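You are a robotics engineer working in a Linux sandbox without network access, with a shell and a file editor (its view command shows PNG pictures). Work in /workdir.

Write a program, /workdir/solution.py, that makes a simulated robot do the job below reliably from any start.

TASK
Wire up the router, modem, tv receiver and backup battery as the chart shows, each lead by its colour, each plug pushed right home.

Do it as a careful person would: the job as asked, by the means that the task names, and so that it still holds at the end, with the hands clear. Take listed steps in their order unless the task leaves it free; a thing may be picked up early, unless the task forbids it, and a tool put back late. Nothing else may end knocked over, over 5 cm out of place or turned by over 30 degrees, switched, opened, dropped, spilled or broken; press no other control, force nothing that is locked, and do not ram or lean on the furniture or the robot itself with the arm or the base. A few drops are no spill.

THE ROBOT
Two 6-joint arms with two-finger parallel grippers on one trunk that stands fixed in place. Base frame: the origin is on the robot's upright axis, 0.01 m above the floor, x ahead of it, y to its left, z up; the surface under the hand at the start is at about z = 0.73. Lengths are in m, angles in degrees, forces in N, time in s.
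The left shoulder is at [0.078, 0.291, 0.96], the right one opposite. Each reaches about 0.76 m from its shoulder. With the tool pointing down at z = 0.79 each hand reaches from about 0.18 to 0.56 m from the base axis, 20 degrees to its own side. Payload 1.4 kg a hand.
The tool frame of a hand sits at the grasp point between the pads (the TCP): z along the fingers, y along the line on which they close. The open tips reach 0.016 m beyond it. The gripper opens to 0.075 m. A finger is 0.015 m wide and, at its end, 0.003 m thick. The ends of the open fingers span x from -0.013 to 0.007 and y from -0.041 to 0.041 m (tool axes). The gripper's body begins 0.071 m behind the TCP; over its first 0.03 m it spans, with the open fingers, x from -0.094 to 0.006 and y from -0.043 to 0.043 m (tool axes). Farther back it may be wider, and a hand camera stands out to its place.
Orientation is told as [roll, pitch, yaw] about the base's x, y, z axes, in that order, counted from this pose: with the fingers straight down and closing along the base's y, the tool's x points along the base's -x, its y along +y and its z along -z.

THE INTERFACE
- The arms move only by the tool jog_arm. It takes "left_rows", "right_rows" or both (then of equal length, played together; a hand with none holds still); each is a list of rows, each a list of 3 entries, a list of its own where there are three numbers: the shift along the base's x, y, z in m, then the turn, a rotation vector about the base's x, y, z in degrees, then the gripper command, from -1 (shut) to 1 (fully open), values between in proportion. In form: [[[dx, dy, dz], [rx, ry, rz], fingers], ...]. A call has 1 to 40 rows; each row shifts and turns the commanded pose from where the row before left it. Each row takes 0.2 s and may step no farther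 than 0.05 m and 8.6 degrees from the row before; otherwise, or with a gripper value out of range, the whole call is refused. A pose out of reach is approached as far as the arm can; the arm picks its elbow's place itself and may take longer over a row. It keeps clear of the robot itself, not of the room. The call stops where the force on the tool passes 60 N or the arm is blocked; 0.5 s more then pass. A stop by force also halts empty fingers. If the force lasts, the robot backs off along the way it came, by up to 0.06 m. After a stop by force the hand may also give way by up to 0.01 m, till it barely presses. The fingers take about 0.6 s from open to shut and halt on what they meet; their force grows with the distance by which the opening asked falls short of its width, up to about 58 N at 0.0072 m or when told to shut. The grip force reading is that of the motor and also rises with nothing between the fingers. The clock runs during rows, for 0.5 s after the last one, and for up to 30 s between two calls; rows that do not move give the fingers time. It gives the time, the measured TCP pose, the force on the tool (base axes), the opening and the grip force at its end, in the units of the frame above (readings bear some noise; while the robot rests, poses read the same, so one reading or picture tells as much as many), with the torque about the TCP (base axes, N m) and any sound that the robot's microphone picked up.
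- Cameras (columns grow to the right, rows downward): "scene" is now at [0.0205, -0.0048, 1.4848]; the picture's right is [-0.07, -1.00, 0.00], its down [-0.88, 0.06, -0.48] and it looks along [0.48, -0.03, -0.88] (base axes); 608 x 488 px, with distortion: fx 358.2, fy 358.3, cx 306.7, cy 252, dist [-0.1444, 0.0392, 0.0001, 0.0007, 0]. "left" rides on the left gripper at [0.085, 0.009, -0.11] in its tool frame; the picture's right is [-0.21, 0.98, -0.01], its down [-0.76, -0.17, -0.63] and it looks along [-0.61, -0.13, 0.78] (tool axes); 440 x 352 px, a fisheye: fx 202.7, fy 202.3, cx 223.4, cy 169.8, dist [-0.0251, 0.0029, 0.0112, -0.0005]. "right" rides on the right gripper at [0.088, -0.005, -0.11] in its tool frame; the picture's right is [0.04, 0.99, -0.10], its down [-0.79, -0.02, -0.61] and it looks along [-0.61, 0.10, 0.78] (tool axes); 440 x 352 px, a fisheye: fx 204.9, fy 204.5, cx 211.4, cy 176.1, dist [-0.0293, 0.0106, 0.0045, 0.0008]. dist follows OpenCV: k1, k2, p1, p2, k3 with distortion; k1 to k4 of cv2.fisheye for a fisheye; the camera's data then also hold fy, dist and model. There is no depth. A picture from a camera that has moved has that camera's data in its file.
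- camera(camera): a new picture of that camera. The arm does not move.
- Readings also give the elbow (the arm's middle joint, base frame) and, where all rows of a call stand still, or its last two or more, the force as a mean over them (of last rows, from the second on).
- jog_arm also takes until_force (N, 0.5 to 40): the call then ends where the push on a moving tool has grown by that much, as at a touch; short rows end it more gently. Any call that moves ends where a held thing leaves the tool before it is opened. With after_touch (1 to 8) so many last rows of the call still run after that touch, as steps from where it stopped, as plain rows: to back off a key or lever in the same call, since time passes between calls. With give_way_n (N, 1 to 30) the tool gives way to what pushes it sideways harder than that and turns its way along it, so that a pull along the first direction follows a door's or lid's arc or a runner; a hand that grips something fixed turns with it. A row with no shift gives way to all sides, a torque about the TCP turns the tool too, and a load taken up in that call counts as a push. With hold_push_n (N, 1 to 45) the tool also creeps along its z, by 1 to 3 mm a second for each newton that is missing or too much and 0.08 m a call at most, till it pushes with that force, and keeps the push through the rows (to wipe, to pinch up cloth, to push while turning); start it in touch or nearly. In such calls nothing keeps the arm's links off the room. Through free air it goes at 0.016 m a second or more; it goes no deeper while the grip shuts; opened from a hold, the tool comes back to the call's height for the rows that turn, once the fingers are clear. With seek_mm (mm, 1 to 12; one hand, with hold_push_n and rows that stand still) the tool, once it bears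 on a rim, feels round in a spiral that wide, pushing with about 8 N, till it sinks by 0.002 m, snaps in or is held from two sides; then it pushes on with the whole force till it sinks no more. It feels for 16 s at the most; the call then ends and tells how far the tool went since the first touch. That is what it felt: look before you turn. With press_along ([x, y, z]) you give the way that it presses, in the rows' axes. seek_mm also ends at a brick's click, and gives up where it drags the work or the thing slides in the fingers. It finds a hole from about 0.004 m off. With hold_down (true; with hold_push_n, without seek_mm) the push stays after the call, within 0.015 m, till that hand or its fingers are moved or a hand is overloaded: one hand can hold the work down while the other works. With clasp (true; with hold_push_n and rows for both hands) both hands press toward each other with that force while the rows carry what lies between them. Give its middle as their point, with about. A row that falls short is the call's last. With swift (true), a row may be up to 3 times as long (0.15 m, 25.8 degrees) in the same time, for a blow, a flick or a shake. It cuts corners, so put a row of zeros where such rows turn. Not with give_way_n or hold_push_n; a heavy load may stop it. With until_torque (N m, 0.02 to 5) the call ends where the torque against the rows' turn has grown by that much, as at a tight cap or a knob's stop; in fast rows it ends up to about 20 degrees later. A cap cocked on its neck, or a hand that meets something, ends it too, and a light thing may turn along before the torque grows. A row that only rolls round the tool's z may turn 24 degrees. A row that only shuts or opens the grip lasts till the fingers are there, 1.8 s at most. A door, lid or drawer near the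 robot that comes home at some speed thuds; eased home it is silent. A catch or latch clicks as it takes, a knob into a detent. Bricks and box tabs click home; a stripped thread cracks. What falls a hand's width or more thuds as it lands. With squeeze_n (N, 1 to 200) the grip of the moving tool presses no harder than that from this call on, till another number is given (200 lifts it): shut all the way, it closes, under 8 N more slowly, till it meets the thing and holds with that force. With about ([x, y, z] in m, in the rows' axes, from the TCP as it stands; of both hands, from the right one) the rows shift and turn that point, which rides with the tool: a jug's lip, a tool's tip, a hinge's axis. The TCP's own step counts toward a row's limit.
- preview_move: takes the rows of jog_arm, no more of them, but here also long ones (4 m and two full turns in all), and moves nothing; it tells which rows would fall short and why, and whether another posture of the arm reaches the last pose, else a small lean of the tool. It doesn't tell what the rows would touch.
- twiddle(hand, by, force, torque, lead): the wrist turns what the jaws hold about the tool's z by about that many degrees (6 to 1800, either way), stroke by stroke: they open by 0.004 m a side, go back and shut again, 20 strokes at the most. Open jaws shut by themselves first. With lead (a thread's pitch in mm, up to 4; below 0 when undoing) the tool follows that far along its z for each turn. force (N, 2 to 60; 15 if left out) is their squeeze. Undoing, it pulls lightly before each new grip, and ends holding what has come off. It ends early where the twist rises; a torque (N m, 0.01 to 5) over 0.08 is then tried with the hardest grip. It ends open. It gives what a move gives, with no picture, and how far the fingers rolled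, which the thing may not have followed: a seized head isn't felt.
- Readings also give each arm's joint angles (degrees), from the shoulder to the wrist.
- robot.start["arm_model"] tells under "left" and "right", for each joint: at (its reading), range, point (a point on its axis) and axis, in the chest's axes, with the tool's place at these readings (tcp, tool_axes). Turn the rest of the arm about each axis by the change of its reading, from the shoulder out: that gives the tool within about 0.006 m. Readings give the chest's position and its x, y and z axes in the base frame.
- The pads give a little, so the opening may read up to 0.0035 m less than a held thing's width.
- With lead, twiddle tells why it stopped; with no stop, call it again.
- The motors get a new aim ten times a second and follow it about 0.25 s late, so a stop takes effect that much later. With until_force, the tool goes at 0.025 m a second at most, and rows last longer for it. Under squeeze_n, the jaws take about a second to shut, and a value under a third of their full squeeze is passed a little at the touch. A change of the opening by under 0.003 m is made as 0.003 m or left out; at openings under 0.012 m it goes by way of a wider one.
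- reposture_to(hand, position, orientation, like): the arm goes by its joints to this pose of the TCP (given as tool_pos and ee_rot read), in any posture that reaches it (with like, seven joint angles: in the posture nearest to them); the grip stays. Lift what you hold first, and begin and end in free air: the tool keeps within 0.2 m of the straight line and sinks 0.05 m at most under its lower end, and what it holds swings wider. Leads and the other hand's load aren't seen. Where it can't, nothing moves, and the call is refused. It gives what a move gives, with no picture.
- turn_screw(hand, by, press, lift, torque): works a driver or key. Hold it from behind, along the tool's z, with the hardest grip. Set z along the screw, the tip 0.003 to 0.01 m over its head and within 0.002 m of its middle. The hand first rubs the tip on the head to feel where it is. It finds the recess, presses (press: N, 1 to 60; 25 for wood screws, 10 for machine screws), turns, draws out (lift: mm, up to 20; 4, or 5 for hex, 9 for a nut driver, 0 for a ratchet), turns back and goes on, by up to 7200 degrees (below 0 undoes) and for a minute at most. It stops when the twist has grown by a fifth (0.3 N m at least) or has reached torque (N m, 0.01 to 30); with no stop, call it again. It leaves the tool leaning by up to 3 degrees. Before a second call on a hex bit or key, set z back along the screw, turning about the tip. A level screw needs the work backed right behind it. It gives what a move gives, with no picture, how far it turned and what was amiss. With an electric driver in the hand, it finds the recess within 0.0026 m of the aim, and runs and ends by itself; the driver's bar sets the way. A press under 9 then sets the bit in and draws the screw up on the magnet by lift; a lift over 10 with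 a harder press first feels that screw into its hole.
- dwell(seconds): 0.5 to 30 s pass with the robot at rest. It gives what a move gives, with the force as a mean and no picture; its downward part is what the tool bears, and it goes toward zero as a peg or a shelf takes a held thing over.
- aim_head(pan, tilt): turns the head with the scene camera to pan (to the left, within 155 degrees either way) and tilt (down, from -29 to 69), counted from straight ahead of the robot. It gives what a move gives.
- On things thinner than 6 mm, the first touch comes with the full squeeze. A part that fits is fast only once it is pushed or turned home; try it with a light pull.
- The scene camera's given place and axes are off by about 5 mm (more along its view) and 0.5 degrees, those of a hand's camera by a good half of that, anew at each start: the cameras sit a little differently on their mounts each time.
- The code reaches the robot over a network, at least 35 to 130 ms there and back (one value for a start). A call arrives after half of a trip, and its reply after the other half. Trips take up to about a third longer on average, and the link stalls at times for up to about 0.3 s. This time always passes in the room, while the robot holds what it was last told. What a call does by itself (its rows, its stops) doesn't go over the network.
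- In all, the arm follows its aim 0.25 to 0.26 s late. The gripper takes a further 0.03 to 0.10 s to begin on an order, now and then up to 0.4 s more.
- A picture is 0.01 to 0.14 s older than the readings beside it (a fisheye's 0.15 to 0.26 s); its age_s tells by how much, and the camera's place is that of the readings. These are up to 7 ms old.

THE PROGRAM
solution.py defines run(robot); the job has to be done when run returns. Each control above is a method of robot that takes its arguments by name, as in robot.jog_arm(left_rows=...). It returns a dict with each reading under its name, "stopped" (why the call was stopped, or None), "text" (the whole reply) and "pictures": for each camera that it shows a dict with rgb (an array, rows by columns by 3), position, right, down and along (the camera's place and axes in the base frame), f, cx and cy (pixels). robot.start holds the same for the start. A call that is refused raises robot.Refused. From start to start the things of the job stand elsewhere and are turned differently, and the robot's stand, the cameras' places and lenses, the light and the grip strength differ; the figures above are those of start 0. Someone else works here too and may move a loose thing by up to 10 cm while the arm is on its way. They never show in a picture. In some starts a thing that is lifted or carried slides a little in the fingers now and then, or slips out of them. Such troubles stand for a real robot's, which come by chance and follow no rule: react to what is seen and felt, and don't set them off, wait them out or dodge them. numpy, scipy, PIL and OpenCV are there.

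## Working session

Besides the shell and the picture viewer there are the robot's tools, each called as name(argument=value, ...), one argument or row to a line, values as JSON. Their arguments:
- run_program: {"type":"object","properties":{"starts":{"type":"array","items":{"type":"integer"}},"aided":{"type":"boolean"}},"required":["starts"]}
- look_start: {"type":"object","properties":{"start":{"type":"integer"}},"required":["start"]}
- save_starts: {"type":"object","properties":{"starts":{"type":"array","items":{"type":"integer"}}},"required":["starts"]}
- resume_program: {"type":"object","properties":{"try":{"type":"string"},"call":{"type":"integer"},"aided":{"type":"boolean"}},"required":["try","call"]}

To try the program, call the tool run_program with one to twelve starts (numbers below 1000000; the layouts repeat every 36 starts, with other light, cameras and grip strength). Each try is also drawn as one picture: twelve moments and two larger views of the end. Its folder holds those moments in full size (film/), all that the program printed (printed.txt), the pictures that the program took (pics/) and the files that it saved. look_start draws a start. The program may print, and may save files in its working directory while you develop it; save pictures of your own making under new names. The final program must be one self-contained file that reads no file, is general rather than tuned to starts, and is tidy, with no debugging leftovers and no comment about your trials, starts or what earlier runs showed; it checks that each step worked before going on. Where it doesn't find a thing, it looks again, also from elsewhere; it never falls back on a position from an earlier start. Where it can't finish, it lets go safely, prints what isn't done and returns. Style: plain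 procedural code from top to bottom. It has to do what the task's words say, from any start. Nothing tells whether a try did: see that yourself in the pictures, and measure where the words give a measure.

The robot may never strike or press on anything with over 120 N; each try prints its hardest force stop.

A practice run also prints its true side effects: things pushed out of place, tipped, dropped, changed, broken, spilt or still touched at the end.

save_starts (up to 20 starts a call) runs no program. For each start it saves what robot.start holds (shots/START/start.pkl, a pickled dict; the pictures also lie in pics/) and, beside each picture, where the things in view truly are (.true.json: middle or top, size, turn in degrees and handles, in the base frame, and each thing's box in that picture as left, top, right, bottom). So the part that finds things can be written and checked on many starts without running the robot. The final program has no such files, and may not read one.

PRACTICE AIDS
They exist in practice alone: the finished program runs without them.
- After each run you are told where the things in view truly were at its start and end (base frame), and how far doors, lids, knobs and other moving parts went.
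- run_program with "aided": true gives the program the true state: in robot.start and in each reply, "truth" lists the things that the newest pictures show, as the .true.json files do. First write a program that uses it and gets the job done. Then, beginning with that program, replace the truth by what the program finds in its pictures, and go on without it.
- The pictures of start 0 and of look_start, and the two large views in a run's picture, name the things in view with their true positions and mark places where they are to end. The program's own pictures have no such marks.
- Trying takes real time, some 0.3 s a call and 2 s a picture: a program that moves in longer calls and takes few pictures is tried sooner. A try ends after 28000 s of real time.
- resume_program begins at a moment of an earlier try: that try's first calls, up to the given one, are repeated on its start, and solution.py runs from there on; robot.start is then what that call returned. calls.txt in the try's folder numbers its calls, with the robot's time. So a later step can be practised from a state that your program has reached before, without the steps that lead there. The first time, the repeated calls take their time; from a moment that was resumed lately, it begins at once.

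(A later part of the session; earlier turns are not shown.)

```bash
cd /workdir/dev; cat src/60_insert.py src/70_main.py
```

```text
# ---------------------------------------------------------------- plugging in

# How hard the nose is held against a box while it feels for the socket, and the arm's stiffness there in N/m.
LIGHT_PUSH = np.array([3.0, 0, 0])
SPRING = np.array([0, 200, 450])


def nose_at(job, grip):
    """Where the held plug's nose is, from the socket's mouth."""
    return (inverse(grip.mouth) @ tool_now(job, grip.hand) @ grip.nose)[:3, 3]


def with_nose_at(grip, offset, axes=np.eye(3)):
    """The tool's pose with the nose at this offset from the socket's mouth."""
    return grip.mouth @ make_pose(offset, axes) @ inverse(grip.nose)


def sight_socket(job, grip, socket):
    """Notes where the socket's mouth lies by the arm's own reckoning, from a picture by the hand's camera."""
    picture = look(job, grip.hand)
    seen = place_hand(job, grip.hand, picture)
    grip.mouth = make_pose(socket.place)
    if seen is not None:
        grip.mouth = tool_now(job, grip.hand) @ inverse(seen) @ grip.mouth
    note("    sight", seen is not None and step_between(make_pose(socket.place), grip.mouth) / U6, "nose", nose_at(job, grip) / MM, dev_plug(job, grip.hand))  # DEV
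    return picture


def press(job, grip, force, rows=3):
    """Lets the nose press with a force, from where the joints stand."""
    joints = joints_now(job, grip.hand)
    goal = joints + job.bias[grip.hand] + lead_for(job, grip.hand, joints, np.asarray(force, float), grip.nose[:3, 3])
    aim_at(job, grip.hand, *np.linspace(joints_for(grip.hand, job.aim[grip.hand]), goal, rows + 1)[1:])


def feel_for_socket(job, grip, sunk):
    """Slides the nose to and fro over the box's front, line by line, till it is deeper than sunk or is held."""
    nose, span = nose_at(job, grip), 2.5 * MM
    drag, way = np.array([0, 1.5, 2.2]), np.array([0, np.sign(nose[1]), -np.sign(nose[2])])
    for _ in range(36):
        if nose[0] > sunk or "snap" in job.sounds:
            return True
        way[1] = -way[1]
        if nose[2] * way[2] > span:
            way[2], span = -way[2], span + 1.5 * MM
        if span > 8 * MM or held_width(job, grip.hand) < 8:
            break
        wanted = np.array([0, way[1] * (1.3 * MM + 0.4 * span) - nose[1], way[2] * 1.1 * MM])
        press(job, grip, LIGHT_PUSH + way * drag + SPRING * wanted)
        moved = nose_at(job, grip) - nose
        nose, sunk = nose + moved, min(sunk, nose[0] + 3 * MM)
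        note("      feel", (nose / MM).round(1), (way * drag)[1:].round(1))  # DEV
        if drag[1] > 3.8 and abs(moved[1]) < 1.2 * MM:
            return True
        drag = np.clip(drag + 0.8 * SPRING * (wanted - moved) * way, 0.3, 7)
    return False


def push_home(job, grip):
    """Pushes the plug on, ever harder and at last rocking it, till it is heard to snap in."""
    lever = grip.nose[:3, :3].T @ (grip.nose[:3, 3] - tips_in_tool(0)[:3, 3])
    droop = np.clip(0.6 * nose_at(job, grip)[2] / lever[0], -8 * DEG, 8 * DEG)
    for force, pitch, yaw in ((6, 0, 0), (10, 0, 0), (13, 0, 0), (16, 0, 0), (18, 0, 0), (17, 4, 0), (17, -4, 0), (18, 0, 3), (18, 0, -3)):
        if "snap" in job.sounds:
            break
        goal = with_nose_at(grip, nose_at(job, grip) + [3 * MM, 0, 0], rot_z(yaw * DEG) @ rot_y(pitch * DEG - droop))
        lead = lead_for(job, grip.hand, joints_to_read(job, grip.hand, goal), np.array([force, 0, 0]), grip.nose[:3, 3])
        ease(job, grip.hand, goal, lead, stride=0.009)
        note("      push", force, pitch, yaw, step_between(grip.mouth, tool_now(job, grip.hand) @ grip.nose) / U6, dev_plug(job, grip.hand))  # DEV
        if job.state["stopped"] or np.linalg.norm(nose_at(job, grip)[1:]) > 10 * MM:
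            break
    press(job, grip, [1, 0, 0], 4)
    press(job, grip, [0, 0, 0], 1)
    note("    rest", (nose_at(job, grip) / MM).round(1), dev_plug(job, grip.hand))  # DEV
    return "snap" in job.sounds


def back_off(job, grip):
    """Draws the nose straight back from the box."""
    for force in (0, 4, 8, 12):
        goal = with_nose_at(grip, nose_at(job, grip) * [0, 1, 1] - [10 * MM, 0, 0])
        ease(job, grip.hand, goal, lead_for(job, grip.hand, joints_now(job, grip.hand), np.array([-force, 0, 0]), grip.nose[:3, 3]))
        if nose_at(job, grip)[0] < -4 * MM:
            return


def nose_from(job, held, kind):
    """The pose in the tool's frame of a plug's nose, from that of the spot under its middle."""
    _, height, length = PLUGS[kind][:3]
    return held @ make_pose(np.array([HALF_BODY + length, 0, height / 2]) * job.size * MM)


def leave_socket(job, hand):
    set_fingers(job, hand, 0.03)
    move(job, hand, shifted(tool_now(job, hand), [-0.008, 0, 0.025]), raised(shifted(tool_now(job, hand), [-0.025, 0, 0])))


def plug_in(job, end, grip):
    """Brings the held plug to its socket and pushes it home; if that fails, it stays in the hand."""
    hand, socket = grip.hand, end.socket
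    grip.nose, grip.mouth = nose_from(job, grip.held, end.kind), make_pose(socket.place)
    before = with_nose_at(grip, [-14 * MM, 0, 0])
    travel(job, hand, before, by=round_the_front(job, hand, before))
    sunk = 2.5 * MM
    for _ in range(2):
        if abs(held_width(job, hand) - PLUGS[end.kind][0]) > 2:
            break
        sight_socket(job, grip, socket)
        job.sounds = job.sounds.replace("snap", "")
        settle(job, hand, with_nose_at(grip, [-5 * MM, 0, 0]), 1.5 * MM)
        ease(job, hand, with_nose_at(grip, [3 * MM, 0, 0]), stride=0.003)
        note("    touch", (nose_at(job, grip) / MM).round(1))  # DEV
        press(job, grip, LIGHT_PUSH)
        note("    light", (nose_at(job, grip) / MM).round(1))  # DEV
        if not feel_for_socket(job, grip, sunk):
            back_off(job, grip)
            break
        if push_home(job, grip):
            socket.filled = True
            note("  IN", socket.name, end.colour, end.kind, hand, "off", (nose_at(job, grip) / MM - [PLUGS[end.kind][2] * job.size, 0, 0]).round(1))  # DEV
            leave_socket(job, hand)
            return True
        sunk = nose_at(job, grip)[0] + 2.5 * MM
        back_off(job, grip)
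    return False


def push_again(job, socket):
    """Feels whether a plug still sits in its socket and pushes it home; tells whether it had come loose."""
    hand = socket.hands[0]
    held = tips_in_tool(TILT) @ make_pose([GRIP_BEHIND * job.size + 2 * MM, 0, 0])
    grip = SimpleNamespace(hand=hand, nose=nose_from(job, held, socket.kind), mouth=make_pose(socket.place))
    home = np.array([PLUGS[socket.kind][2] * job.size * MM, 0, 0])
    job.opening[hand] = 0.028
    travel(job, hand, with_nose_at(grip, home + [-6 * MM, 0, 20 * MM]))
    sight_socket(job, grip, socket)
    settle(job, hand, with_nose_at(grip, home), 1.5 * MM, 3)
    set_fingers(job, hand, 0, 2)
    job.sounds = job.sounds.replace("snap", "")
    socket.filled = held_width(job, hand) > 9
    loose = not socket.filled or push_home(job, grip)
    note("  AGAIN", socket.name, socket.filled, loose)  # DEV
    leave_socket(job, hand)
    return loose


def mend_pulled(job, colour, place):
    """For each plug that was heard to pop, goes over the sockets, from the lead and place last worked at, till it is found."""
    for socket in sorted(filled(job), key=lambda socket: (socket.colour != colour, abs(socket.place[1] - place[1]))):
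        if "pop" in job.sounds and push_again(job, socket):
            job.sounds = job.sounds.replace("pop", "", 1)
    job.sounds = ""


# ---------------------------------------------------------------- the job

ROUNDS = 60


def survey(job):
    """Finds the boxes and reads the chart, turning the head if need be; tells whether both were made out."""
    pan, tilt = job.state["head pan, tilt"]
    for left, up in ((0, 0), (0, 0), (0, 5), (8, 0), (-8, 0), (0, -5), (14, 8), (-14, 8)):
        if left or up:
            job.state = job.robot.aim_head(pan=pan + left, tilt=min(tilt - up, 68))
        picture = look(job, "scene")
        row = find_row(picture)
        chart = row and read_chart(picture, row[1])
        if chart:
            job.row, job.head, job.size = row
            job.colours, job.chart = chart[0], np.array([chart[1].min(0) - 0.01, chart[1].max(0) + 0.01])
            return True
    return False


def list_sockets(job):
    """The sockets from left to right, each with its lead's colour and the hands that can push a plug into it."""
    sockets = []
    for box in BOXES:
        for label, kind, y in box[8]:
            place, colour = on_box(box, [0, y, SOCKET_Z], job.size), job.colours[len(sockets)]
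            play = {hand: leeway(job, hand, tool_for(place - [0.022, 0, 0.005], 0, TILT)) for hand in SIDE}
            hands = [hand for hand in sorted(SIDE, key=lambda hand: -play[hand]) if play[hand] >= min(8 * DEG, max(play.values()))]
            sockets.append(SimpleNamespace(name=f"{box[0]} {label}", kind=kind, place=place, hands=hands, colour=colour, filled=False))
    for socket, other in permutations(sockets, 2):
        if socket.colour == other.colour:
            socket.side, socket.span = np.sign(socket.place[1] - other.place[1]), abs(socket.place[1] - other.place[1])
    return sockets


def next_lead(job):
    """The colour to go on with: from the middle of the table outward, so that each lead is laid over the others."""
    def cost(colour):
        found, ends = job.scene.maps[colour] > 0.4, [socket for socket in job.sockets if socket.colour == colour]
        out = abs(np.median(job.scene.grid[found, 1])) if found.any() else 1
        begun = any(socket.filled for socket in ends) or len(job.tried[colour]) > 0
        return (0 if begun else 0.2 + out - 0.3 * abs(ends[0].place[1] - ends[1].place[1])) + len(job.tried[colour]) // 6

    return min(sorted({socket.colour for socket in job.sockets if not socket.filled}), key=cost)


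def next_end(job, ends):
    """The end of a lead to go on with, and its socket: the strands are to part, not to cross."""
    options = []
    for end, socket in product(ends, job.sockets):
        if socket.colour == end.colour and not socket.filled:
            end.socket = socket
            cost = 0 if final_grip(job, end) else 2 + 0.4 * min((grip.cost for grip in carrying_grips(job, end)), default=20)
            if not end.other.seated:
                left = (end.path[:12].mean(0) - end.other.path[:12].mean(0)) @ direction(hairpin_of(job, ends).heading + np.pi / 2)
                parting = (socket.place - end.other.place)[1] * socket.side
                cost += 3 * (left * socket.side < 0) + 8 * abs(parting - 0.13) + (end.kind != socket.kind)
            options.append((cost, end, socket))
    _, end, socket = min(options, key=itemgetter(0))
    whole_turns = 2 * np.pi * round((socket.side * 45 * DEG - end.heading) / (2 * np.pi))
    end.socket, end.heading, end.ways = socket, end.heading + whole_turns, end.ways + whole_turns
    return end


def needs_turning(job, pin):
    """Whether a loose lead points away from the boxes, has a plug out of reach, or has given trouble as it lies."""
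    tries = len(job.tried[pin.colour]) % 5
    hands = {hand for socket in job.sockets if socket.colour == pin.colour for hand in socket.hands}
    within_reach = [any(can_stand(job, hand, tool_for(end.place, end.heading, TILT), filled(job)) for hand in hands) and bool(end.kind)
                    for end in pin.ends]
    return abs(pin.heading) > 110 * DEG or sum(within_reach) < 2 - (tries > 0) or tries == 4


def handle(job, end):
    """Takes an end and plugs it in if it sits right in the hand for that; else lays it down to be taken better."""
    tried = job.tried[end.colour]
    count, grip = len(tried), approach(job, end)
    held = grip is not None and take(job, grip)
    if held and grip.final:
        kinds = {socket.kind for socket in job.sockets if socket.colour == end.colour and not socket.filled}
        misfit, kind = min((abs(held_width(job, grip.hand) - PLUGS[kind][0]), kind) for kind in kinds)
        if misfit < 1.1:
            set_kind(job, end, kind)
            if grip.hand in end.socket.hands and plug_in(job, end, grip):
                return tried.clear()
    if held:
        lay_down(job, end, grip)
    if len(tried) == count:
        tried.append((grip.spot if grip else end).place)


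def wire_up(job):
    """Plugs in one plug after another, looking at the table anew before each grip."""
    for _ in range(ROUNDS):
        if len(filled(job)) == len(job.sockets):
            return
        job.scene = head_view(job)
        colour = next_lead(job)
        ends = loose_ends(job, colour)
        if len(ends) == 2 and needs_turning(job, hairpin_of(job, ends)):
            turn_lead(job, hairpin_of(job, ends))
        else:
            end = next_end(job, ends)
            note("NEXT", end.colour, end.kind, (end.place[:2] / MM).round(), round(end.heading / DEG), round(end.score, 2), "L", len(end.path), "to", end.socket.name, len(job.tried[end.colour]))  # DEV
            handle(job, end)
        mend_pulled(job, colour, ends[0].place)


def run(robot):
    if "_SNAP" in globals(): return finish(resume(robot))  # DEV
    job = begin(robot)
    for hand in SIDE:
        park(job, hand)
    if not survey(job):
        print("Not done: the boxes and the chart could not be made out, so no lead is plugged in.")
        return
    for hand in SIDE:
        calibrate(job, hand)
        park(job, hand)
    job.sockets, job.tried = list_sockets(job), {colour: [] for colour in job.colours}
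    note("size", job.size, ["".join(h[0] for h in s.hands) for s in job.sockets])  # DEV
    finish(job)  # DEV
def finish(job):  # DEV
    wire_up(job)
    for hand in SIDE:
        park(job, hand)
    look(job, "scene")  # DEV
    for socket in job.sockets:
        if not socket.filled:
            print(f"Not done: the {socket.colour} lead is not plugged into {socket.name}.")
```

```bash
cd /workdir/dev; cat src/40_plugs.py src/45_chart.py
```

```text
# ---------------------------------------------------------------- seeing plugs and leads

# A plug's frame lies in the middle of its body, x toward the metal nose. Millimetres at size 1:
# the body's width and height, then the nose's length, width and height.
PLUGS = {"round": (12, 12, 9.5, 5.5, 5.5), "network": (14.2, 12, 14, 12, 8.3), "flat": (16, 10, 10, 12.3, 4.5)}
HALF_BODY, LEAD_WIDTH = 13, 4
TRACE_STEP, VIEW_HEIGHT = 5 * MM, 6 * MM
HUES = {"red": 358, "yellow": 46, "green": 132, "blue": 218}
FULL_TINTS = {"red": 0.39, "yellow": 0.39, "green": 0.28, "blue": 0.39}
TABLE_X, TABLE_Y = (-0.235, 0.4), (-0.59, 0.59)


def plug_parts(kind, size):
    """Points in a plug's frame whose hulls are its body, its sleeve and its nose."""
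    def ring(x, width, height, rounded):
        turn = np.arange(16) * np.pi / 8 if rounded else np.arange(1, 8, 2) * np.pi / 4
        gain = 0.5 if rounded else 0.5 ** 0.5
        return np.c_[turn * 0 + x, gain * width * np.cos(turn), gain * height * np.sin(turn)] * size * MM

    width, height, length, *nose = PLUGS[kind]
    return (np.vstack([ring(x, width, height, kind == "round") for x in (-HALF_BODY, HALF_BODY)]),
            np.vstack([ring(-HALF_BODY, 7, 7, True), ring(-HALF_BODY - 10, 5, 5, True)]),
            np.vstack([ring(x, *nose, kind == "round") for x in (HALF_BODY, HALF_BODY + length)]))


def on_table(points, margin=0.0):
    x, y = points[..., 0], points[..., 1]
    return (x > TABLE_X[0] + margin) & (x < TABLE_X[1]) & (y > TABLE_Y[0] + margin) & (y < TABLE_Y[1] - margin)


def box_blocks(job, margin=0.0):
    """The lowest and highest corner of each box."""
    return [box_corners(box, job.size, margin)[[0, -1]] for box in BOXES]


def tab_blocks(job):
    """The same for the tabs by which the boxes are screwed down."""
    return [on_box(box, np.array([[-25, -13, 0], [0, 13, 4]]), job.size) for box in BOXES]


def plug_blocks(sockets):
    """The same for plugs that sit in these sockets."""
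    return [socket.place + np.array([[-40, -10, -9], [0, 10, 9]]) * MM for socket in sockets]


def filled(job):
    return [socket for socket in job.sockets if socket.filled]


def meets(blocks, eye, points):
    """Which lines of sight, from the eye through the points, run into a block."""
    hit = np.zeros(points.shape[:-1], bool)
    for block in blocks:
        ends = (block - eye) / (points - eye + 1e-12)[..., None, :]
        hit |= np.maximum(ends.min(-2).max(-1), 0) < ends.max(-2).min(-1)
    return hit


def colour_maps(rgb, pale):
    """For each bright colour, from 0 to 1, how much the pixels have of it beyond a pale tint."""
    hue, saturation, value = cv2.split(cv2.cvtColor(np.float32(rgb), cv2.COLOR_RGB2HSV))
    tint = saturation * np.minimum(value / 0.4, 1) - pale
    return {colour: np.float32(np.clip(tint / FULL_TINTS[colour], 0, 1) * np.clip(2.5 - abs((hue - own + 180) % 360 - 180) / 12, 0, 1))
            for colour, own in HUES.items()}


def table_view(job, picture, camera, free, middle, half, cell, pale, shadow):
    """A picture spread out on the table, with a map from 0 to 1 for each lead's colour, and one for them all."""
    xs, ys = (middle[i] + np.arange(-round(half[i] / cell), round(half[i] / cell) + 1) * cell for i in (0, 1))
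    grid = np.stack(np.meshgrid(xs, ys, [middle[2]], indexing="ij"), -1)[:, :, 0]
    pixels = project(picture, camera, grid)
    seen = (sample(np.pad(np.float32(free[1:-1, 1:-1]), 1), pixels) > 0.99) & on_table(grid)
    seen &= ~meets([job.chart] + plug_blocks(filled(job)), camera[:3, 3], grid)
    bare = seen & ~meets(box_blocks(job, 3) + tab_blocks(job), camera[:3, 3], grid)
    rgb = sample(np.float32(picture["rgb"]), pixels) + 4
    white = np.median(rgb[bare], axis=0) if bare.any() else np.float32([128] * 3)
    rgb /= white
    maps = {colour: found * seen for colour, found in colour_maps(rgb, np.where(bare, pale, 0.28)).items()}
    value = rgb.max(-1)
    window = cv2.getStructuringElement(cv2.MORPH_ELLIPSE, (round(16 * MM / cell) * 2 + 1,) * 2)
    ground = cv2.morphologyEx(np.minimum(cv2.GaussianBlur(value, (0, 0), 2), 1.1) * bare, cv2.MORPH_CLOSE, window)
    darkness, neutral = 1 - value / (ground + 1e-3), np.clip(7 * rgb.min(-1) / value - 4, 0, 1) * bare
    clutter = np.max([*maps.values(), np.clip((darkness - shadow) / 0.25, 0, 1) * neutral], axis=0)
    maps["black"] = np.clip((darkness - 0.2) / 0.3, 0, 1) * neutral
    return SimpleNamespace(grid=grid, cell=cell, eye=camera[:3, 3], seen=seen, bare=bare, maps=maps,
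                           rgb=rgb,  # DEV
                           clutter=clutter)


def value_at(view, values, places):
    """What a map of a view holds at some places on the table."""
    cells = (np.reshape(places, (-1, 3)) - view.grid[0, 0])[:, 1::-1] / view.cell
    return sample(np.float32(values), cells.reshape(-1, np.shape(places)[-2], 2)).reshape(np.shape(places)[:-1])


def as_seen(view, points):
    """The places on the table at which points above it show in a view."""
    sights = points - view.eye
    return view.eye + sights * (view.grid[0, 0, 2] - view.eye[2]) / sights[..., 2:]


def head_view(job):
    """The whole table as the head sees it, with both hands out of the way."""
    for hand in SIDE:
        park(job, hand)
    picture = look(job, "scene")
    return table_view(job, picture, job.head, np.ones(picture["rgb"].shape[:2], bool), (0.02, 0, VIEW_HEIGHT), (0.26, 0.6), 2 * MM, 0.06, 0.2)


def hand_view(job, hand, place):
    """The table round a place as a hand's camera sees it."""
    picture = look(job, hand)
    place_hand(job, hand, picture)
    camera = tool_now(job, hand) @ job.mount[hand]
    return table_view(job, picture, camera, clear_of_hand(job, hand, picture, 1), place, (0.08, 0.08), 0.75 * MM, 0.14, 0.42)


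def plug_stencil(view, parts, place, heading):
    """Weights that add up to one on the colour map of a plug that lies at about this place."""
    reach, sight = round(36 * MM / view.cell), place - view.eye

    def shade(points, grown=0.0):
        points = points @ rot_z(heading).T
        flat = (points - points[:, 2:] * sight / sight[2])[:, None, 1::-1] + grown * unit(corners((-1, 0, 1), (-1, 0, 1), [0])[:, :2])
        mask = np.zeros((6 * reach + 3,) * 2, np.float32)
        paint_hull(mask, (flat.reshape(-1, 2) / view.cell + reach) * 3 + 1)
        return cv2.resize(mask, (2 * reach + 1,) * 2, interpolation=cv2.INTER_AREA)

    body, sleeve, nose = parts
    inside, beside = shade(body), 1 - shade(body, 1 * MM)
    zones = ((0.65, inside * (1 - shade(nose))), (0.35, shade(sleeve, -0.5 * MM) * beside),
             (-0.6, shade(body, 4 * MM) * (1 - inside) * (1 - shade(sleeve, 1 * MM))), (-0.4, shade(nose) * beside))
    return sum(weight * zone / max(zone.sum(), 20 * (MM / view.cell) ** 2) for weight, zone in zones)


def search_plug(job, view, colour, kind, near, reach, headings):
    """The place and heading, within reach of a place, at which a plug fits the view best."""
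    span = round(36 * MM / view.cell) + round(reach / view.cell)
    middle = np.round((near[:2] - view.grid[0, 0, :2]) / view.cell)
    known = view.bare if colour == "black" else view.seen
    window = cv2.warpAffine(np.float32(np.where(known, view.maps[colour] ** 1.4, 0.3)), np.c_[np.eye(2), span - middle[::-1]],
                            (2 * span + 1,) * 2, borderValue=0.3)
    parts, place, best = plug_parts(kind, job.size), view.grid[0, 0] + np.r_[middle, 0] * view.cell, None
    for heading in headings:
        scores = cv2.matchTemplate(window, np.float32(plug_stencil(view, parts, place, heading)), cv2.TM_CCORR)
        _, score, _, at = cv2.minMaxLoc(scores)
        if best is None or score > best.score:
            shift = (np.array(at[::-1]) - len(scores) // 2) * view.cell
            best = SimpleNamespace(colour=colour, kind=kind, view=view, score=score, heading=heading, place=place + np.r_[shift, 0])
    return best


def search_any_plug(job, view, colour, near, reach, heading=None):
    """The same for whichever kind of plug that lead has, lying about at a heading or any way round."""
    kinds = sorted({socket.kind for socket in job.sockets if socket.colour == colour and not socket.filled})
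    headings = np.arange(0, 360, 9) * DEG if heading is None else heading + np.arange(-27, 28, 9) * DEG
    rough = max((search_plug(job, view, colour, kind, near, reach, headings) for kind in kinds), key=lambda plug: plug.score)
    return max((search_plug(job, view, colour, kind, rough.place, 4 * MM, rough.heading + np.arange(-8, 9, 2) * DEG) for kind in kinds),
               key=lambda plug: plug.score)


def find_plugs(job, view, colour):
    """What looks like plugs of a colour on the table, the clearest first."""
    thick = cv2.GaussianBlur(np.float32(view.maps[colour]), (0, 0), 5 * MM / view.cell)
    found = []
    while thick.max() > 0.45 and len(found) < 8:
        place = view.grid[np.unravel_index(thick.argmax(), thick.shape)]
        thick[np.linalg.norm(view.grid - place, axis=-1) < 16 * MM] = 0
        found.append(search_any_plug(job, view, colour, place, 14 * MM))
    plugs = []
    for plug in sorted(found, key=lambda plug: -plug.score):
        offsets = [abs((plug.place - other.place) @ rot_z(other.heading)) for other in plugs]
        if plug.score > 0.35 and all(along > 24 * MM or across > 9 * MM for along, across, _ in offsets):
            plugs.append(plug)
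    return plugs


def crowding(spot, first, last):
    """How much lies beside a stretch of a plug or lead, in mm along it, where the fingers have to go."""
    edge = PLUGS.get(spot.kind, [LEAD_WIDTH])[0] / 2 + 3.3 * spot.view.cell / MM
    sides = np.array([corners(np.arange(first, last + 1, 1.5), side * np.linspace(edge, edge + 8, 6), [0]) for side in (1, -1)])
    return value_at(spot.view, spot.view.clutter, as_seen(spot.view, spot.place) + sides * MM @ rot_z(spot.heading).T).mean(1).max()


def search_lead(view, spot):
    """The stretch of a lead that lies nearest to a spot and runs about its way."""
    line = corners(np.arange(-12, 13, 2), (-1, 1), [0]) * MM
    options = list(product(np.arange(-9, 9.1, 0.75) * MM, spot.heading + np.arange(-24, 25, 4) * DEG))
    across = rot_z(spot.heading)[:, 1]
    scores = value_at(view, view.maps[spot.colour], [spot.place + aside * across + line @ rot_z(way).T for aside, way in options]).mean(1)
    best = np.argmax(scores - 25 * np.abs(options)[:, 0])
    return SimpleNamespace(colour=spot.colour, kind="lead", view=view, score=scores[best], heading=options[best][1],
                           place=spot.place + options[best][0] * across)


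def trace_lead(view, colour, start, heading):
    """Follows a lead from the middle of a plug with this heading; gives places along it and its way at each."""
    lead = cv2.GaussianBlur(view.maps[colour], (0, 0), 0.8)
    crest = np.clip(3 * lead / (cv2.dilate(lead, np.ones((3, 3))) + 0.01) - 1.5, 0, 1)
    found = np.minimum(lead / 0.3, np.where(cv2.blur(lead, (7, 7)) < 0.55, 1, 0.65)) * crest - 0.5
    gains = np.float32(np.where(view.bare & (view.clutter < lead + 0.25), found, np.maximum(found, -0.08)))
    bends = np.linspace(-30, 30, 9) * DEG
    ways = np.full((1, 5), heading + np.pi)
    paths = start + direction(ways) * np.arange(5)[:, None] * TRACE_STEP
    scores, best = np.zeros(1), (0, paths[0], ways[0])
    while scores.max() > best[0] - 5 and ways.shape[1] < 140:
        way, parent = (ways[:, -1:] + bends).ravel(), np.repeat(np.arange(len(ways)), len(bends))
        place = paths[parent, -1] + direction(way) * TRACE_STEP
        score = (scores[:, None] - 2 * bends ** 2).ravel() + value_at(view, gains, place)
        order = np.argsort(-score)
        states = np.round(np.c_[place[:, :2] / (3 * MM), way / (15 * DEG)]) @ [1e6, 1e3, 1]
        kept = order[np.sort(np.unique(states[order], return_index=True)[1])[:300]]
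        again = (np.linalg.norm(paths[parent[kept], :-3] - place[kept, None], axis=-1) < 6 * MM).any(1)
        scores = score[kept] - 0.9 * again
        paths, ways = np.hstack([paths[parent[kept]], place[kept, None]]), np.c_[ways[parent[kept]], way[kept]]
        if scores.max() > best[0]:
            best = scores.max(), paths[scores.argmax()], ways[scores.argmax()]
    return best[1:]


def end_of(view, colour, start, heading):
    """The far end of a lead, as a plug that could not be made out."""
    path, ways = trace_lead(view, colour, start, heading)
    return SimpleNamespace(colour=colour, kind=None, view=view, score=0, place=path[-3], heading=ways[-5:-2].mean())


def loose_ends(job, colour):
    """The ends of a lead that are in no socket, each with the lead's path from it and with the other end."""
    view = job.scene
    seated = [SimpleNamespace(place=as_seen(view, socket.place - [HALF_BODY * MM, 0, 0]), heading=0.0, seated=True)
              for socket in filled(job) if socket.colour == colour]
    ends = find_plugs(job, view, colour)[:4]
    for end in ends:
        end.path, end.ways = trace_lead(view, colour, end.place, end.heading)
    ends = sorted((end for end in ends if end.score + len(end.path) / 40 > 1.15),
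                  key=lambda end: -end.score - min(len(end.path), 25) / 60)[:2 - len(seated)]
    while len(ends + seated) < 2:
        if ends + seated:
            end = end_of(view, colour, (ends + seated)[0].place, (ends + seated)[0].heading)
        else:
            clearest = view.grid.reshape(-1, 3)[(cv2.blur(view.maps[colour], (25, 25)) * view.maps[colour]).argmax()]
            end = end_of(view, colour, clearest, max(np.arange(0, 360, 30) * DEG, key=lambda way: value_at(
                view, view.maps[colour], clearest - direction(way) * np.arange(8)[:, None] * TRACE_STEP).sum()))
        end.path, end.ways = trace_lead(view, colour, end.place, end.heading)
        ends.append(end)
    for end, other in zip(ends, (ends + seated)[::-1]):
        end.other, end.seated = other, False
    return ends


def onto_lids(job, places):
    """Places of the head's view; those that show on a box's lid are moved up there."""
    eye, places = job.scene.eye, np.array(places)
    for low, high in box_blocks(job):
        above = eye + (places - eye) * (high[2] + VIEW_HEIGHT - eye[2]) / (places - eye)[:, 2:]
        inside = ((above > low + 3 * MM) & (above < high - 3 * MM))[:, :2].all(1)
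        places[inside] = above[inside]
    return places


def hairpin_of(job, ends):
    """A loose lead keeps the shape of a hairpin. Gives its bend, the place between its plugs, its heading and length."""
    def span(path):
        return np.min([np.linalg.norm(path - end.place, axis=-1) for end in ends], axis=0)

    strands = [onto_lids(job, end.path[:span(end.path).argmax() + 1]) for end in ends]
    bend, mouth = max((strand[-1] for strand in strands), key=span), (ends[0].place + ends[1].place) / 2
    x, y, _ = mouth - bend
    return SimpleNamespace(colour=ends[0].colour, ends=ends, strands=strands, bend=bend, mouth=mouth, heading=np.arctan2(y, x),
                           length=max(np.hypot(x, y), 0.85 * TRACE_STEP * max(map(len, strands))))


# ---------------------------------------------------------------- the chart

# The chart leans back behind the boxes. In shares of its width from its top left corner:
# where each box is drawn, and where the leads leave the ten drawn sockets.
CHART_WIDTH, CHART_LEAN, CHART_HEIGHT = 0.42, 31 * DEG, 0.71
DRAWN_BOXES = [(0.033, 0.228), (0.238, 0.491), (0.5, 0.758), (0.768, 0.96)]
DRAWN_SOCKETS = [0.089, 0.17, 0.285, 0.364, 0.441, 0.551, 0.629, 0.708, 0.824, 0.903]


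def find_chart(picture, camera):
    """A function that gives the place of a point on the chart, from its shares across and down."""
    pattern = np.full((71, 100), 200, np.float32)
    pattern[2:7, 3:94] = 120
    for (left, right), box in zip(DRAWN_BOXES, BOXES):
        pattern[11:32, round(100 * left):round(100 * right)] = box[5] + 20
    grey, cell, options = cv2.GaussianBlur(grey_of(picture), (0, 0), 1), CHART_WIDTH / 100, []
    grid = np.dstack(np.meshgrid(np.arange(0.5, -0.5, -cell), np.arange(0.38, -0.08, -cell)))
    for yaw in np.arange(-36, 37, 3) * DEG:
        axes = rot_z(yaw) @ rot_y(CHART_LEAN)
        for x in np.arange(0.06, 0.4, 0.02):
            plane = [x, 0, 0] + grid @ axes[:, 1:].T
            _, score, _, (i, j) = cv2.minMaxLoc(cv2.matchTemplate(sample(grey, project(picture, camera, plane)), pattern, cv2.TM_CCOEFF_NORMED))
            options.append((score, plane[j, i], -CHART_WIDTH * axes[:, 1:].T))
    _, corner, sides = max(options, key=lambda option: option[0])
    return lambda shares: corner + (np.asarray(shares) - 0.005) @ sides


def read_chart(picture, camera):
    """The colour of the lead that the chart shows at each socket, and the chart's corners; None if unclear."""
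    on_chart = find_chart(picture, camera)

    def colours_at(across, down):
        return sample(np.float32(picture["rgb"]), project(picture, camera, on_chart(np.dstack(np.meshgrid(across, down)))))

    white = np.median(colours_at(np.linspace(0.1, 0.9, 40), np.linspace(0.37, 0.6, 10)), axis=(0, 1))
    colours = []
    for across in DRAWN_SOCKETS:
        stub = colours_at(across + np.linspace(-0.022, 0.022, 15), np.linspace(0.32, 0.365, 8)).mean(0, keepdims=True) / white
        likeness = {colour: found.max() for colour, found in colour_maps(stub, 0.15).items()}
        likeness["black"] = 0.3 * (stub.max(-1).min() < 0.65)
        colours.append(max(likeness, key=likeness.get) if max(likeness.values()) > 0.25 else None)
    if None in colours or any(colours.count(colour) != 2 for colour in colours):
        return None
    sights = on_chart([[0, 0], [1, 0], [0, CHART_HEIGHT], [1, CHART_HEIGHT]]) - camera[:3, 3]
    return colours, camera[:3, 3] - sights * camera[2, 3] / sights[2:, 2].mean()
```

```bash
cd /workdir/dev; cat src/50_handling.py src/55_turning.py
```

```text
# ---------------------------------------------------------------- taking plugs up and laying them down

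# A plug is pushed in with the fingers leaning toward its nose, their tips on the rear of its body.
TILT, GRIP_BEHIND = 33 * DEG, 11 * MM

# Points on the fingers, the gripper's body and its camera, in the tool's frame; and the robot's own shelf.
FINGERS = np.vstack([finger_corners(0.027, side) for side in (1, -1)])
HAND = np.vstack([FINGERS, (FINGERS[4:] + FINGERS[:-4]) / 2, corners((-94, -60, -27, 6), (-45, -15, 15, 45), (-71, -130)) * MM,
                  corners((65, 108), (-22, 22), (-98, -135)) * MM])
SHELF = np.array([[-0.3, -0.46, 0.86], [0.16, 0.46, 0.92]])

# Where, and turned which ways, a hand may lay something down in front of the boxes.
LAY_PLACES = corners(np.arange(-0.216, -0.07, 0.023), np.arange(-0.525, 0.53, 0.025), [0])
LAY_STEP = 10 * DEG
LAY_HEADINGS = np.arange(-18, 19) * LAY_STEP


def room_at(job, tool, sockets):
    """How far the hand keeps off the boxes, the chart, the shelf and the plugs in some sockets."""
    def gap(points, blocks):
        low, high = np.transpose(blocks, (1, 0, 2))[:, :, None]
        return np.linalg.norm(points - np.clip(points, low, high), axis=-1).min()

    points = carry(tool, HAND)
    return min(gap(points, box_blocks(job) + plug_blocks(sockets) + [job.chart]), gap(carry(job.row, points), [SHELF]))


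def can_stand(job, hand, tool, sockets, spare=3 * DEG):
    """Whether the hand can come down to this pose and go up again."""
    return leeway(job, hand, tool) > spare and leeway(job, hand, raised(tool)) > spare / 3 and room_at(job, tool, sockets) > 5 * MM


def reach_of(job, hand, tilt):
    """For each place and heading to lay down at, whether the hand can stand there with this tilt."""
    if (hand, tilt) not in job.reach:
        job.reach[hand, tilt] = np.array([[near and can_stand(job, hand, tool_for(place, heading, tilt), job.sockets)
                                           for heading, near in zip(LAY_HEADINGS, abs(LAY_HEADINGS - bearing(job, hand, place)) < 135 * DEG)]
                                          for place in LAY_PLACES])
    return job.reach[hand, tilt]


def times_near(places, earlier, reach):
    """How many earlier places lie within reach of each of these."""
    return (np.linalg.norm((np.asarray(places)[..., None, :] - np.reshape(earlier, (-1, 3)))[..., :2], axis=-1) < reach).sum(-1)


def free_room(job, colour, paths):
    """A map of how far it is to the next thing on the table, but for these stretches of a lead."""
    scene = job.scene
    near = np.zeros(scene.bare.shape, np.uint8)
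    cv2.polylines(near, [np.int32((path - scene.grid[0, 0])[:, 1::-1] / scene.cell) for path in paths], False, 1, round(0.044 / scene.cell))
    own = cv2.dilate(np.uint8(scene.maps[colour] > 0.25), np.ones((5, 5))) & near
    return cv2.distanceTransform(((scene.clutter < 0.3) | own) & scene.bare, cv2.DIST_L2, 3) * scene.cell


def ready_for(job, socket, places, headings):
    """Whether plugs that lay at these places and headings could be taken up for a socket."""
    ready = np.any([reach_of(job, hand, TILT) for hand in socket.hands], axis=0)
    away, nearest = cKDTree(LAY_PLACES).query(places)
    return ready[nearest, np.int32(np.round((wrapped(headings) - LAY_HEADINGS[0]) / LAY_STEP))] & (away < 0.03)


def cheapest(job, grip, cost):
    """The cost, place and heading of the cheapest of the ways of laying down that the hand can reach."""
    cost = cost + 50 * ~reach_of(job, grip.hand, grip.tilt)
    i, j = np.unravel_index(cost.argmin(), cost.shape)
    return cost[i, j], LAY_PLACES[i], LAY_HEADINGS[j]


def plan_laying(job, end, grip):
    """The best way to lay down an end that is taken with this grip: free, within reach, and with little strain on its lead."""
    socket, headings = end.socket, LAY_HEADINGS - grip.turned
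    plugs = LAY_PLACES[:, None] + direction(headings) * grip.back
    free = free_room(job, end.colour, [end.path[:30]])
    room = np.min([value_at(job.scene, free, plugs + direction(headings) * along) for along in (-0.025, 0, 0.02)], axis=0)
    cost = 6 * np.clip(1 - room / 0.04, 0, 1) ** 2 + 2 * np.linalg.norm(plugs - socket.place, axis=-1) + 8 * abs(plugs[..., 0] + 0.11)
    cost += 1.5 * times_near(plugs, [end.place] + job.tried[end.colour], 0.03) + 20 * np.maximum(-0.17 - plugs[..., 0], 0)

    root = end.path[:round((grip.back + 0.13) / TRACE_STEP)][-1]
    drawn = plugs - root
    bend = np.arctan2(drawn[..., 1], drawn[..., 0]) - headings
    cost += 0.8 * abs(bend) + 0.2 * abs(headings) + 5 * abs(np.linalg.norm(drawn, axis=-1) - np.linalg.norm(end.place - root))
    for share, stray in product((0.1, 0.35, 0.6), (-15 * DEG, 15 * DEG)):
        cost += 0.7 * ~ready_for(job, socket, plugs, headings + share * bend + stray)

    apart = plugs - end.other.place
    cost += 25 * np.clip(0.06 - socket.side * apart @ direction(end.other.heading + np.pi / 2), 0, 0.12)
    cost += 60 * np.maximum(np.linalg.norm(apart, axis=-1) - max(np.linalg.norm(end.place - end.other.place), socket.span + 0.13), 0)
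    return cheapest(job, grip, cost)


def grip_on(job, hand, spot, reverse, tilt, behind, back=0.0, final=False):
    """A grip on a plug, or on its lead so far back from it, with the hand heading its way or the reverse."""
    twist = spot.heading - bearing(job, hand, spot.place)
    return SimpleNamespace(hand=hand, spot=spot, turned=wrapped(twist + reverse * np.pi) - twist, tilt=tilt, behind=behind,
                           back=back, final=final)


def grip_pose(grip, height):
    """The tool's pose for a grip, with the fingertips so high over what its spot lies on."""
    heading = grip.spot.heading + grip.turned
    return tool_for(grip.spot.place + rot_z(heading) @ [-grip.behind, 0, height - VIEW_HEIGHT], heading, grip.tilt)


def final_grip(job, end):
    """The grip to push a plug in with, if a hand can take it so and it lies free enough."""
    tried = job.tried[end.colour]
    if end.kind and crowding(end, -22, 20) < 0.06 + 0.03 * len(tried) and times_near(end.place, tried, 8 * MM) < 2:
        for hand in end.socket.hands:
            grip = grip_on(job, hand, end, False, TILT, GRIP_BEHIND * job.size, final=True)
            if (abs(grip.turned) < 1 or len(tried) > 1) and can_stand(job, hand, grip_pose(grip, 0), filled(job)):
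                return grip
    return None


def spots_along(job, end, places):
    """Spots on a lead at places along the path from its end, headed toward that end."""
    return [SimpleNamespace(colour=end.colour, kind="lead", view=job.scene, place=places[k], back=k * TRACE_STEP,
                            heading=end.ways[k - 1:k + 3].mean() - np.pi) for k in range(6, len(places) - 2, 2)]


def carrying_grips(job, end):
    """The best grip, for each hand and each way round, that can move an end on the table."""
    spots = [(end, along, 0.0) for along in (0, 7, -7) if end.kind]
    spots += [(spot, 0, spot.back) for spot in spots_along(job, end, end.path[:34])]
    options = []
    for spot, along, back in spots:
        cost = 10 * crowding(spot, along - 9, along + 9) + abs(along) / 10 + (back > 0) + 25 * back
        cost += 1.5 * times_near(spot.place, job.tried[end.colour], 12 * MM)
        options += [(cost + abs(tilt - 15) / 40, spot, along, back, tilt) for tilt in (15, 33, 0, -18) if on_table(spot.place, 8 * MM)]
    grips = []
    for hand, reverse in product(SIDE, (False, True)):
        for cost, spot, along, back, tilt in sorted(options, key=lambda option: option[0]):
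            grip = grip_on(job, hand, spot, reverse, tilt * DEG, (4 + (along if reverse else -along)) * MM, back)
            if can_stand(job, hand, grip_pose(grip, 0), filled(job)):
                grip.cost = cost
                grips.append(grip)
                break
    return grips


def choose_grip(job, end, before=None):
    """The grip to push a plug in with or, failing that, the best one to move it with."""
    def cost(grip):
        change = before is not None and (grip.hand != before.hand or abs(grip.turned - before.turned) > 1)
        return grip.cost + plan_laying(job, end, grip)[0] + change

    return final_grip(job, end) or min(carrying_grips(job, end), default=None, key=cost)


def set_kind(job, end, kind):
    """Notes what kind of plug an end has, and with that which socket is its own."""
    end.kind = kind
    if end.socket.kind != kind:
        end.socket = next(socket for socket in job.sockets if (socket.colour, socket.kind) == (end.colour, kind))


def look_closer(job, grip):
    """Takes the open hand over the spot of a grip and finds that anew with its camera; tells whether it is there."""
    spot = grip.spot
    job.opening[grip.hand] = (PLUGS.get(spot.kind, [7])[0] + 11) * MM
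    travel(job, grip.hand, grip_pose(grip, 28 * MM))
    view = hand_view(job, grip.hand, spot.place)
    seen = search_any_plug(job, view, spot.colour, spot.place, 14 * MM, spot.heading) if spot.kind in PLUGS else search_lead(view, spot)
    dev_view(job, seen)  # DEV
    if seen.score < 0.42:
        return False
    spot.view, spot.place, spot.heading = view, seen.place, seen.heading
    if spot.kind in PLUGS:
        set_kind(job, spot, seen.kind)
    return True


def approach(job, end):
    """Brings a hand over an end; gives the grip that suits what its camera shows, or None."""
    grip = choose_grip(job, end)
    for again in (False, True, True):
        note("  grip", grip and (grip.hand, "FINAL" if grip.final else (round(grip.turned), round(grip.tilt / DEG), grip.back, round(grip.cost, 1))))  # DEV
        if grip is None:
            return None
        over = grip_pose(grip, 0)
        if not look_closer(job, grip):
            job.tried[end.colour].append(grip.spot.place)
            return None
        better = choose_grip(job, end, grip) if grip.spot is end and (grip.final or not again) else grip
        if better and better.hand == grip.hand and better.spot is grip.spot:
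            if np.linalg.norm(step_between(over, grip_pose(better, 0))[3:]) < 25 * DEG:
                return better
        grip = better
    return None


def touch_down(job, grip):
    """Lowers the open fingers round a plug or lead till they rest on something; tells at what height."""
    slide = direction(grip.spot.heading + grip.turned) * 3 * MM * np.sin(grip.tilt)
    settle(job, grip.hand, shifted(grip_pose(grip, 14 * MM), -slide), 2 * MM)
    for depth in (-5 * MM, -11 * MM, -17 * MM):
        ease(job, grip.hand, shifted(grip_pose(grip, depth), -slide))
        floor = stance_of(tool_now(job, grip.hand))[0][2] + VIEW_HEIGHT - grip.spot.place[2]
        if floor > depth + 3 * MM:
            break
    return floor


def held_width(job, hand):
    """The width of what the fingers hold, in mm at size 1."""
    return (job.state[hand + "_grip_width"] / MM + 0.9) / job.size


def let_go(job, hand):
    set_fingers(job, hand, job.state[hand + "_grip_width"] + 0.016)
    move(job, hand, raised(tool_now(job, hand)))


def take(job, grip):
    """Shuts the fingers on a plug or lead, notes how it sits in them and lifts it; tells whether it came along."""
    hand, spot = grip.hand, grip.spot
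    place, sight = spot.place, spot.place - spot.view.eye
    for _ in range(3):
        floor = touch_down(job, grip)
        spot.place = place + sight * [1, 1, 0] / sight[2] * np.clip(floor, -6 * MM, 3 * MM)
        miss = step_between(tool_now(job, hand), grip_pose(grip, floor))[:3] @ rot_z(spot.heading)
        note("    down: floor", round(floor / MM, 1), "miss", miss / MM, dev_plug(job, hand))  # DEV
        if abs(miss[0]) < (3 if grip.final else 7) * MM and abs(miss[1]) < 4 * MM:
            break
    if floor < 9 * MM:
        set_fingers(job, hand, 0, 2)
        tool = tool_now(job, hand)
        tips, heading, tilt = stance_of(tool)
        grip.held = tips_in_tool(tilt) @ make_pose([(spot.place - tips) @ direction(heading), 0, 0])
        note("    shut: width", round(held_width(job, hand), 1), "ahead", round((spot.place - tips) @ direction(heading) / MM, 1), "z", round(tips[2] / MM, 1), dev_plug(job, hand))  # DEV
        move(job, hand, shifted(tool, [0, 0, 25 * MM]), stride=0.013)
        if 1.3 < held_width(job, hand) < 21 and tool_now(job, hand)[2, 3] > tool[2, 3] + 8 * MM:
            return True
    let_go(job, hand)
    return False


def round_the_front(job, hand, goal):
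    """Places by which a lead is drawn round the front of the boxes, not over them."""
    start, end = stance_of(tool_now(job, hand))[0], stance_of(goal)[0]
    stops = [[-0.09, start[1], TRAVEL_HEIGHT]] * bool(start[0] > -0.05) + [[-0.09, end[1], TRAVEL_HEIGHT]] * bool(end[0] > -0.07)
    return stops if abs(start[1] - end[1]) > 0.03 else []


def lay_down(job, end, grip):
    """Lays a held end on a free part of the table."""
    cost, place, heading = plan_laying(job, end, grip)
    note("  lay at", place[:2] / MM, "from", round(end.heading / DEG), "to", round((heading - grip.turned) / DEG), "cost", round(cost, 1))  # DEV
    goal = make_pose(place, rot_z(heading)) @ inverse(grip.held)
    travel(job, grip.hand, *(shifted(goal, [0, 0, z * MM]) for z in (20, 8, 2, -2)), by=round_the_front(job, grip.hand, goal))
    note("    laid", dev_plug(job, grip.hand))  # DEV
    let_go(job, grip.hand)


# ---------------------------------------------------------------- turning a whole lead round

def plan_turning(job, pin, grip):
    """The best way to lay out a lead that hangs from this grip: its plugs free, near their sockets and headed that way."""
    spot, sockets = grip.spot, [socket for socket in job.sockets if socket.colour == pin.colour]
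    headings = wrapped(pin.heading + LAY_HEADINGS - spot.heading - grip.turned)
    ahead, left = direction(headings), direction(headings + np.pi / 2)
    along, across, _ = (pin.bend - spot.place) @ rot_z(pin.heading)
    bends = LAY_PLACES[:, None] + along * ahead + across * left
    mouths = bends + pin.length * ahead

    free = free_room(job, pin.colour, [end.path for end in pin.ends])
    cost = 1.2 * abs(headings) + 15 * abs(mouths[..., 0] + 0.095) + 40 * np.maximum(TABLE_X[0] - bends[..., 0], 0)
    for x, y in product((-0.03, 0, 0.025), (-0.022, 0.022)):
        cost += 2.5 * np.clip(1 - value_at(job.scene, free, mouths + x * ahead + y * left) / 0.04, 0, 1) ** 2
    cost += 8 * np.min([abs(socket.place[1] - socket.side * 0.09 - mouths[..., 1]) for socket in sockets], axis=0)
    cost += 3 * abs(np.mean([socket.place[1] for socket in sockets]) - mouths[..., 1])
    for socket, stray in product(sockets, (-30, -15, 0, 15, 30)):
        cost += 0.5 * ~ready_for(job, socket, mouths, headings + stray * DEG)
    return cheapest(job, grip, cost)


def turning_grip(job, pin):
    """The best grip to hang a lead from: as near to its bend as a hand can get."""
    options = []
    for end, strand in zip(pin.ends, pin.strands):
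        for spot in spots_along(job, end, strand):
            sight = as_seen(job.scene, spot.place) + direction(spot.heading) * np.array([[-0.01], [0], [0.01]])
            cost = 25 * max(np.linalg.norm(spot.place - pin.bend), 0.03) + 1.5 * times_near(spot.place, job.tried[pin.colour], 15 * MM)
            cost += 10 * crowding(spot, -12, 12) + 4 * (value_at(job.scene, job.scene.maps[pin.colour], sight).mean() < 0.2)
            options += [(cost + tilt / 50, spot, tilt) for tilt in (15, 33, 42) if on_table(spot.place, 8 * MM)]
    grips = []
    for hand, reverse in product(SIDE, (False, True)):
        found = ((cost, grip_on(job, hand, spot, reverse, tilt * DEG, 4 * MM)) for cost, spot, tilt in sorted(options, key=itemgetter(0)))
        found = ((cost, grip) for cost, grip in found if can_stand(job, hand, grip_pose(grip, 6 * MM), filled(job)))
        grips += [(cost + plan_turning(job, pin, grip)[0], grip) for cost, grip in islice(found, 4)]
    return min(grips, key=itemgetter(0), default=(0, None))[1]


def turn_lead(job, pin):
    """Hangs a lead up by its bend, turns it round in the air and lays it out in front of its sockets."""
    grip = turning_grip(job, pin)
    job.tried[pin.colour].append(grip.spot.place if grip else pin.bend)
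    note("TURN", pin.colour, (pin.mouth[:2] / MM).round(), round(pin.heading / DEG), "L", round(pin.length / MM), grip and (grip.hand, round(grip.turned), round(grip.tilt / DEG), round(np.linalg.norm(grip.spot.place - pin.bend) / MM)))  # DEV
    if not (grip and look_closer(job, grip) and take(job, grip)):
        return
    hand, spot = grip.hand, grip.spot
    cost, place, heading = plan_turning(job, pin, grip)
    turn = rot_z(heading - spot.heading - grip.turned)
    landing = place + turn @ (pin.bend - spot.place + direction(pin.heading) * (pin.length - 0.02)) * [1, 1, 0]
    note("  out at", landing[:2] / MM, round(wrapped(pin.heading + heading - spot.heading - grip.turned) / DEG), "cost", round(cost, 1))  # DEV
    height = min(pin.length + 0.7 * np.linalg.norm(spot.place - pin.bend) + 0.07, 0.4)

    def arc(low, high, heading):
        """Stances from a place on the table up to over another, as a lead is peeled off the table."""
        angles = np.linspace(0, np.pi / 2, 7)
        places = low + (high - low) * np.c_[1 - np.cos(angles), 1 - np.cos(angles), np.sin(angles) ** 1.3]
        limits, tilts = np.linspace(135, 105, 7) * DEG, np.linspace(grip.tilt, 12 * DEG, 7)
        return np.c_[places, np.clip([heading - bearing(job, hand, place) for place in places], -limits, limits), tilts]

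    up = arc(stance_of(tool_now(job, hand))[0], [-0.09, np.clip(pin.mouth[1], -0.45, 0.45), height], spot.heading + grip.turned)
    down = arc(place, landing + [0, 0, height], heading)[::-1]
    if move(job, hand, *poses_through(job, hand, [*up, down[0]]), stride=0.03):
        move(job, hand, *poses_through(job, hand, down), stride=0.022)
    let_go(job, hand)
```

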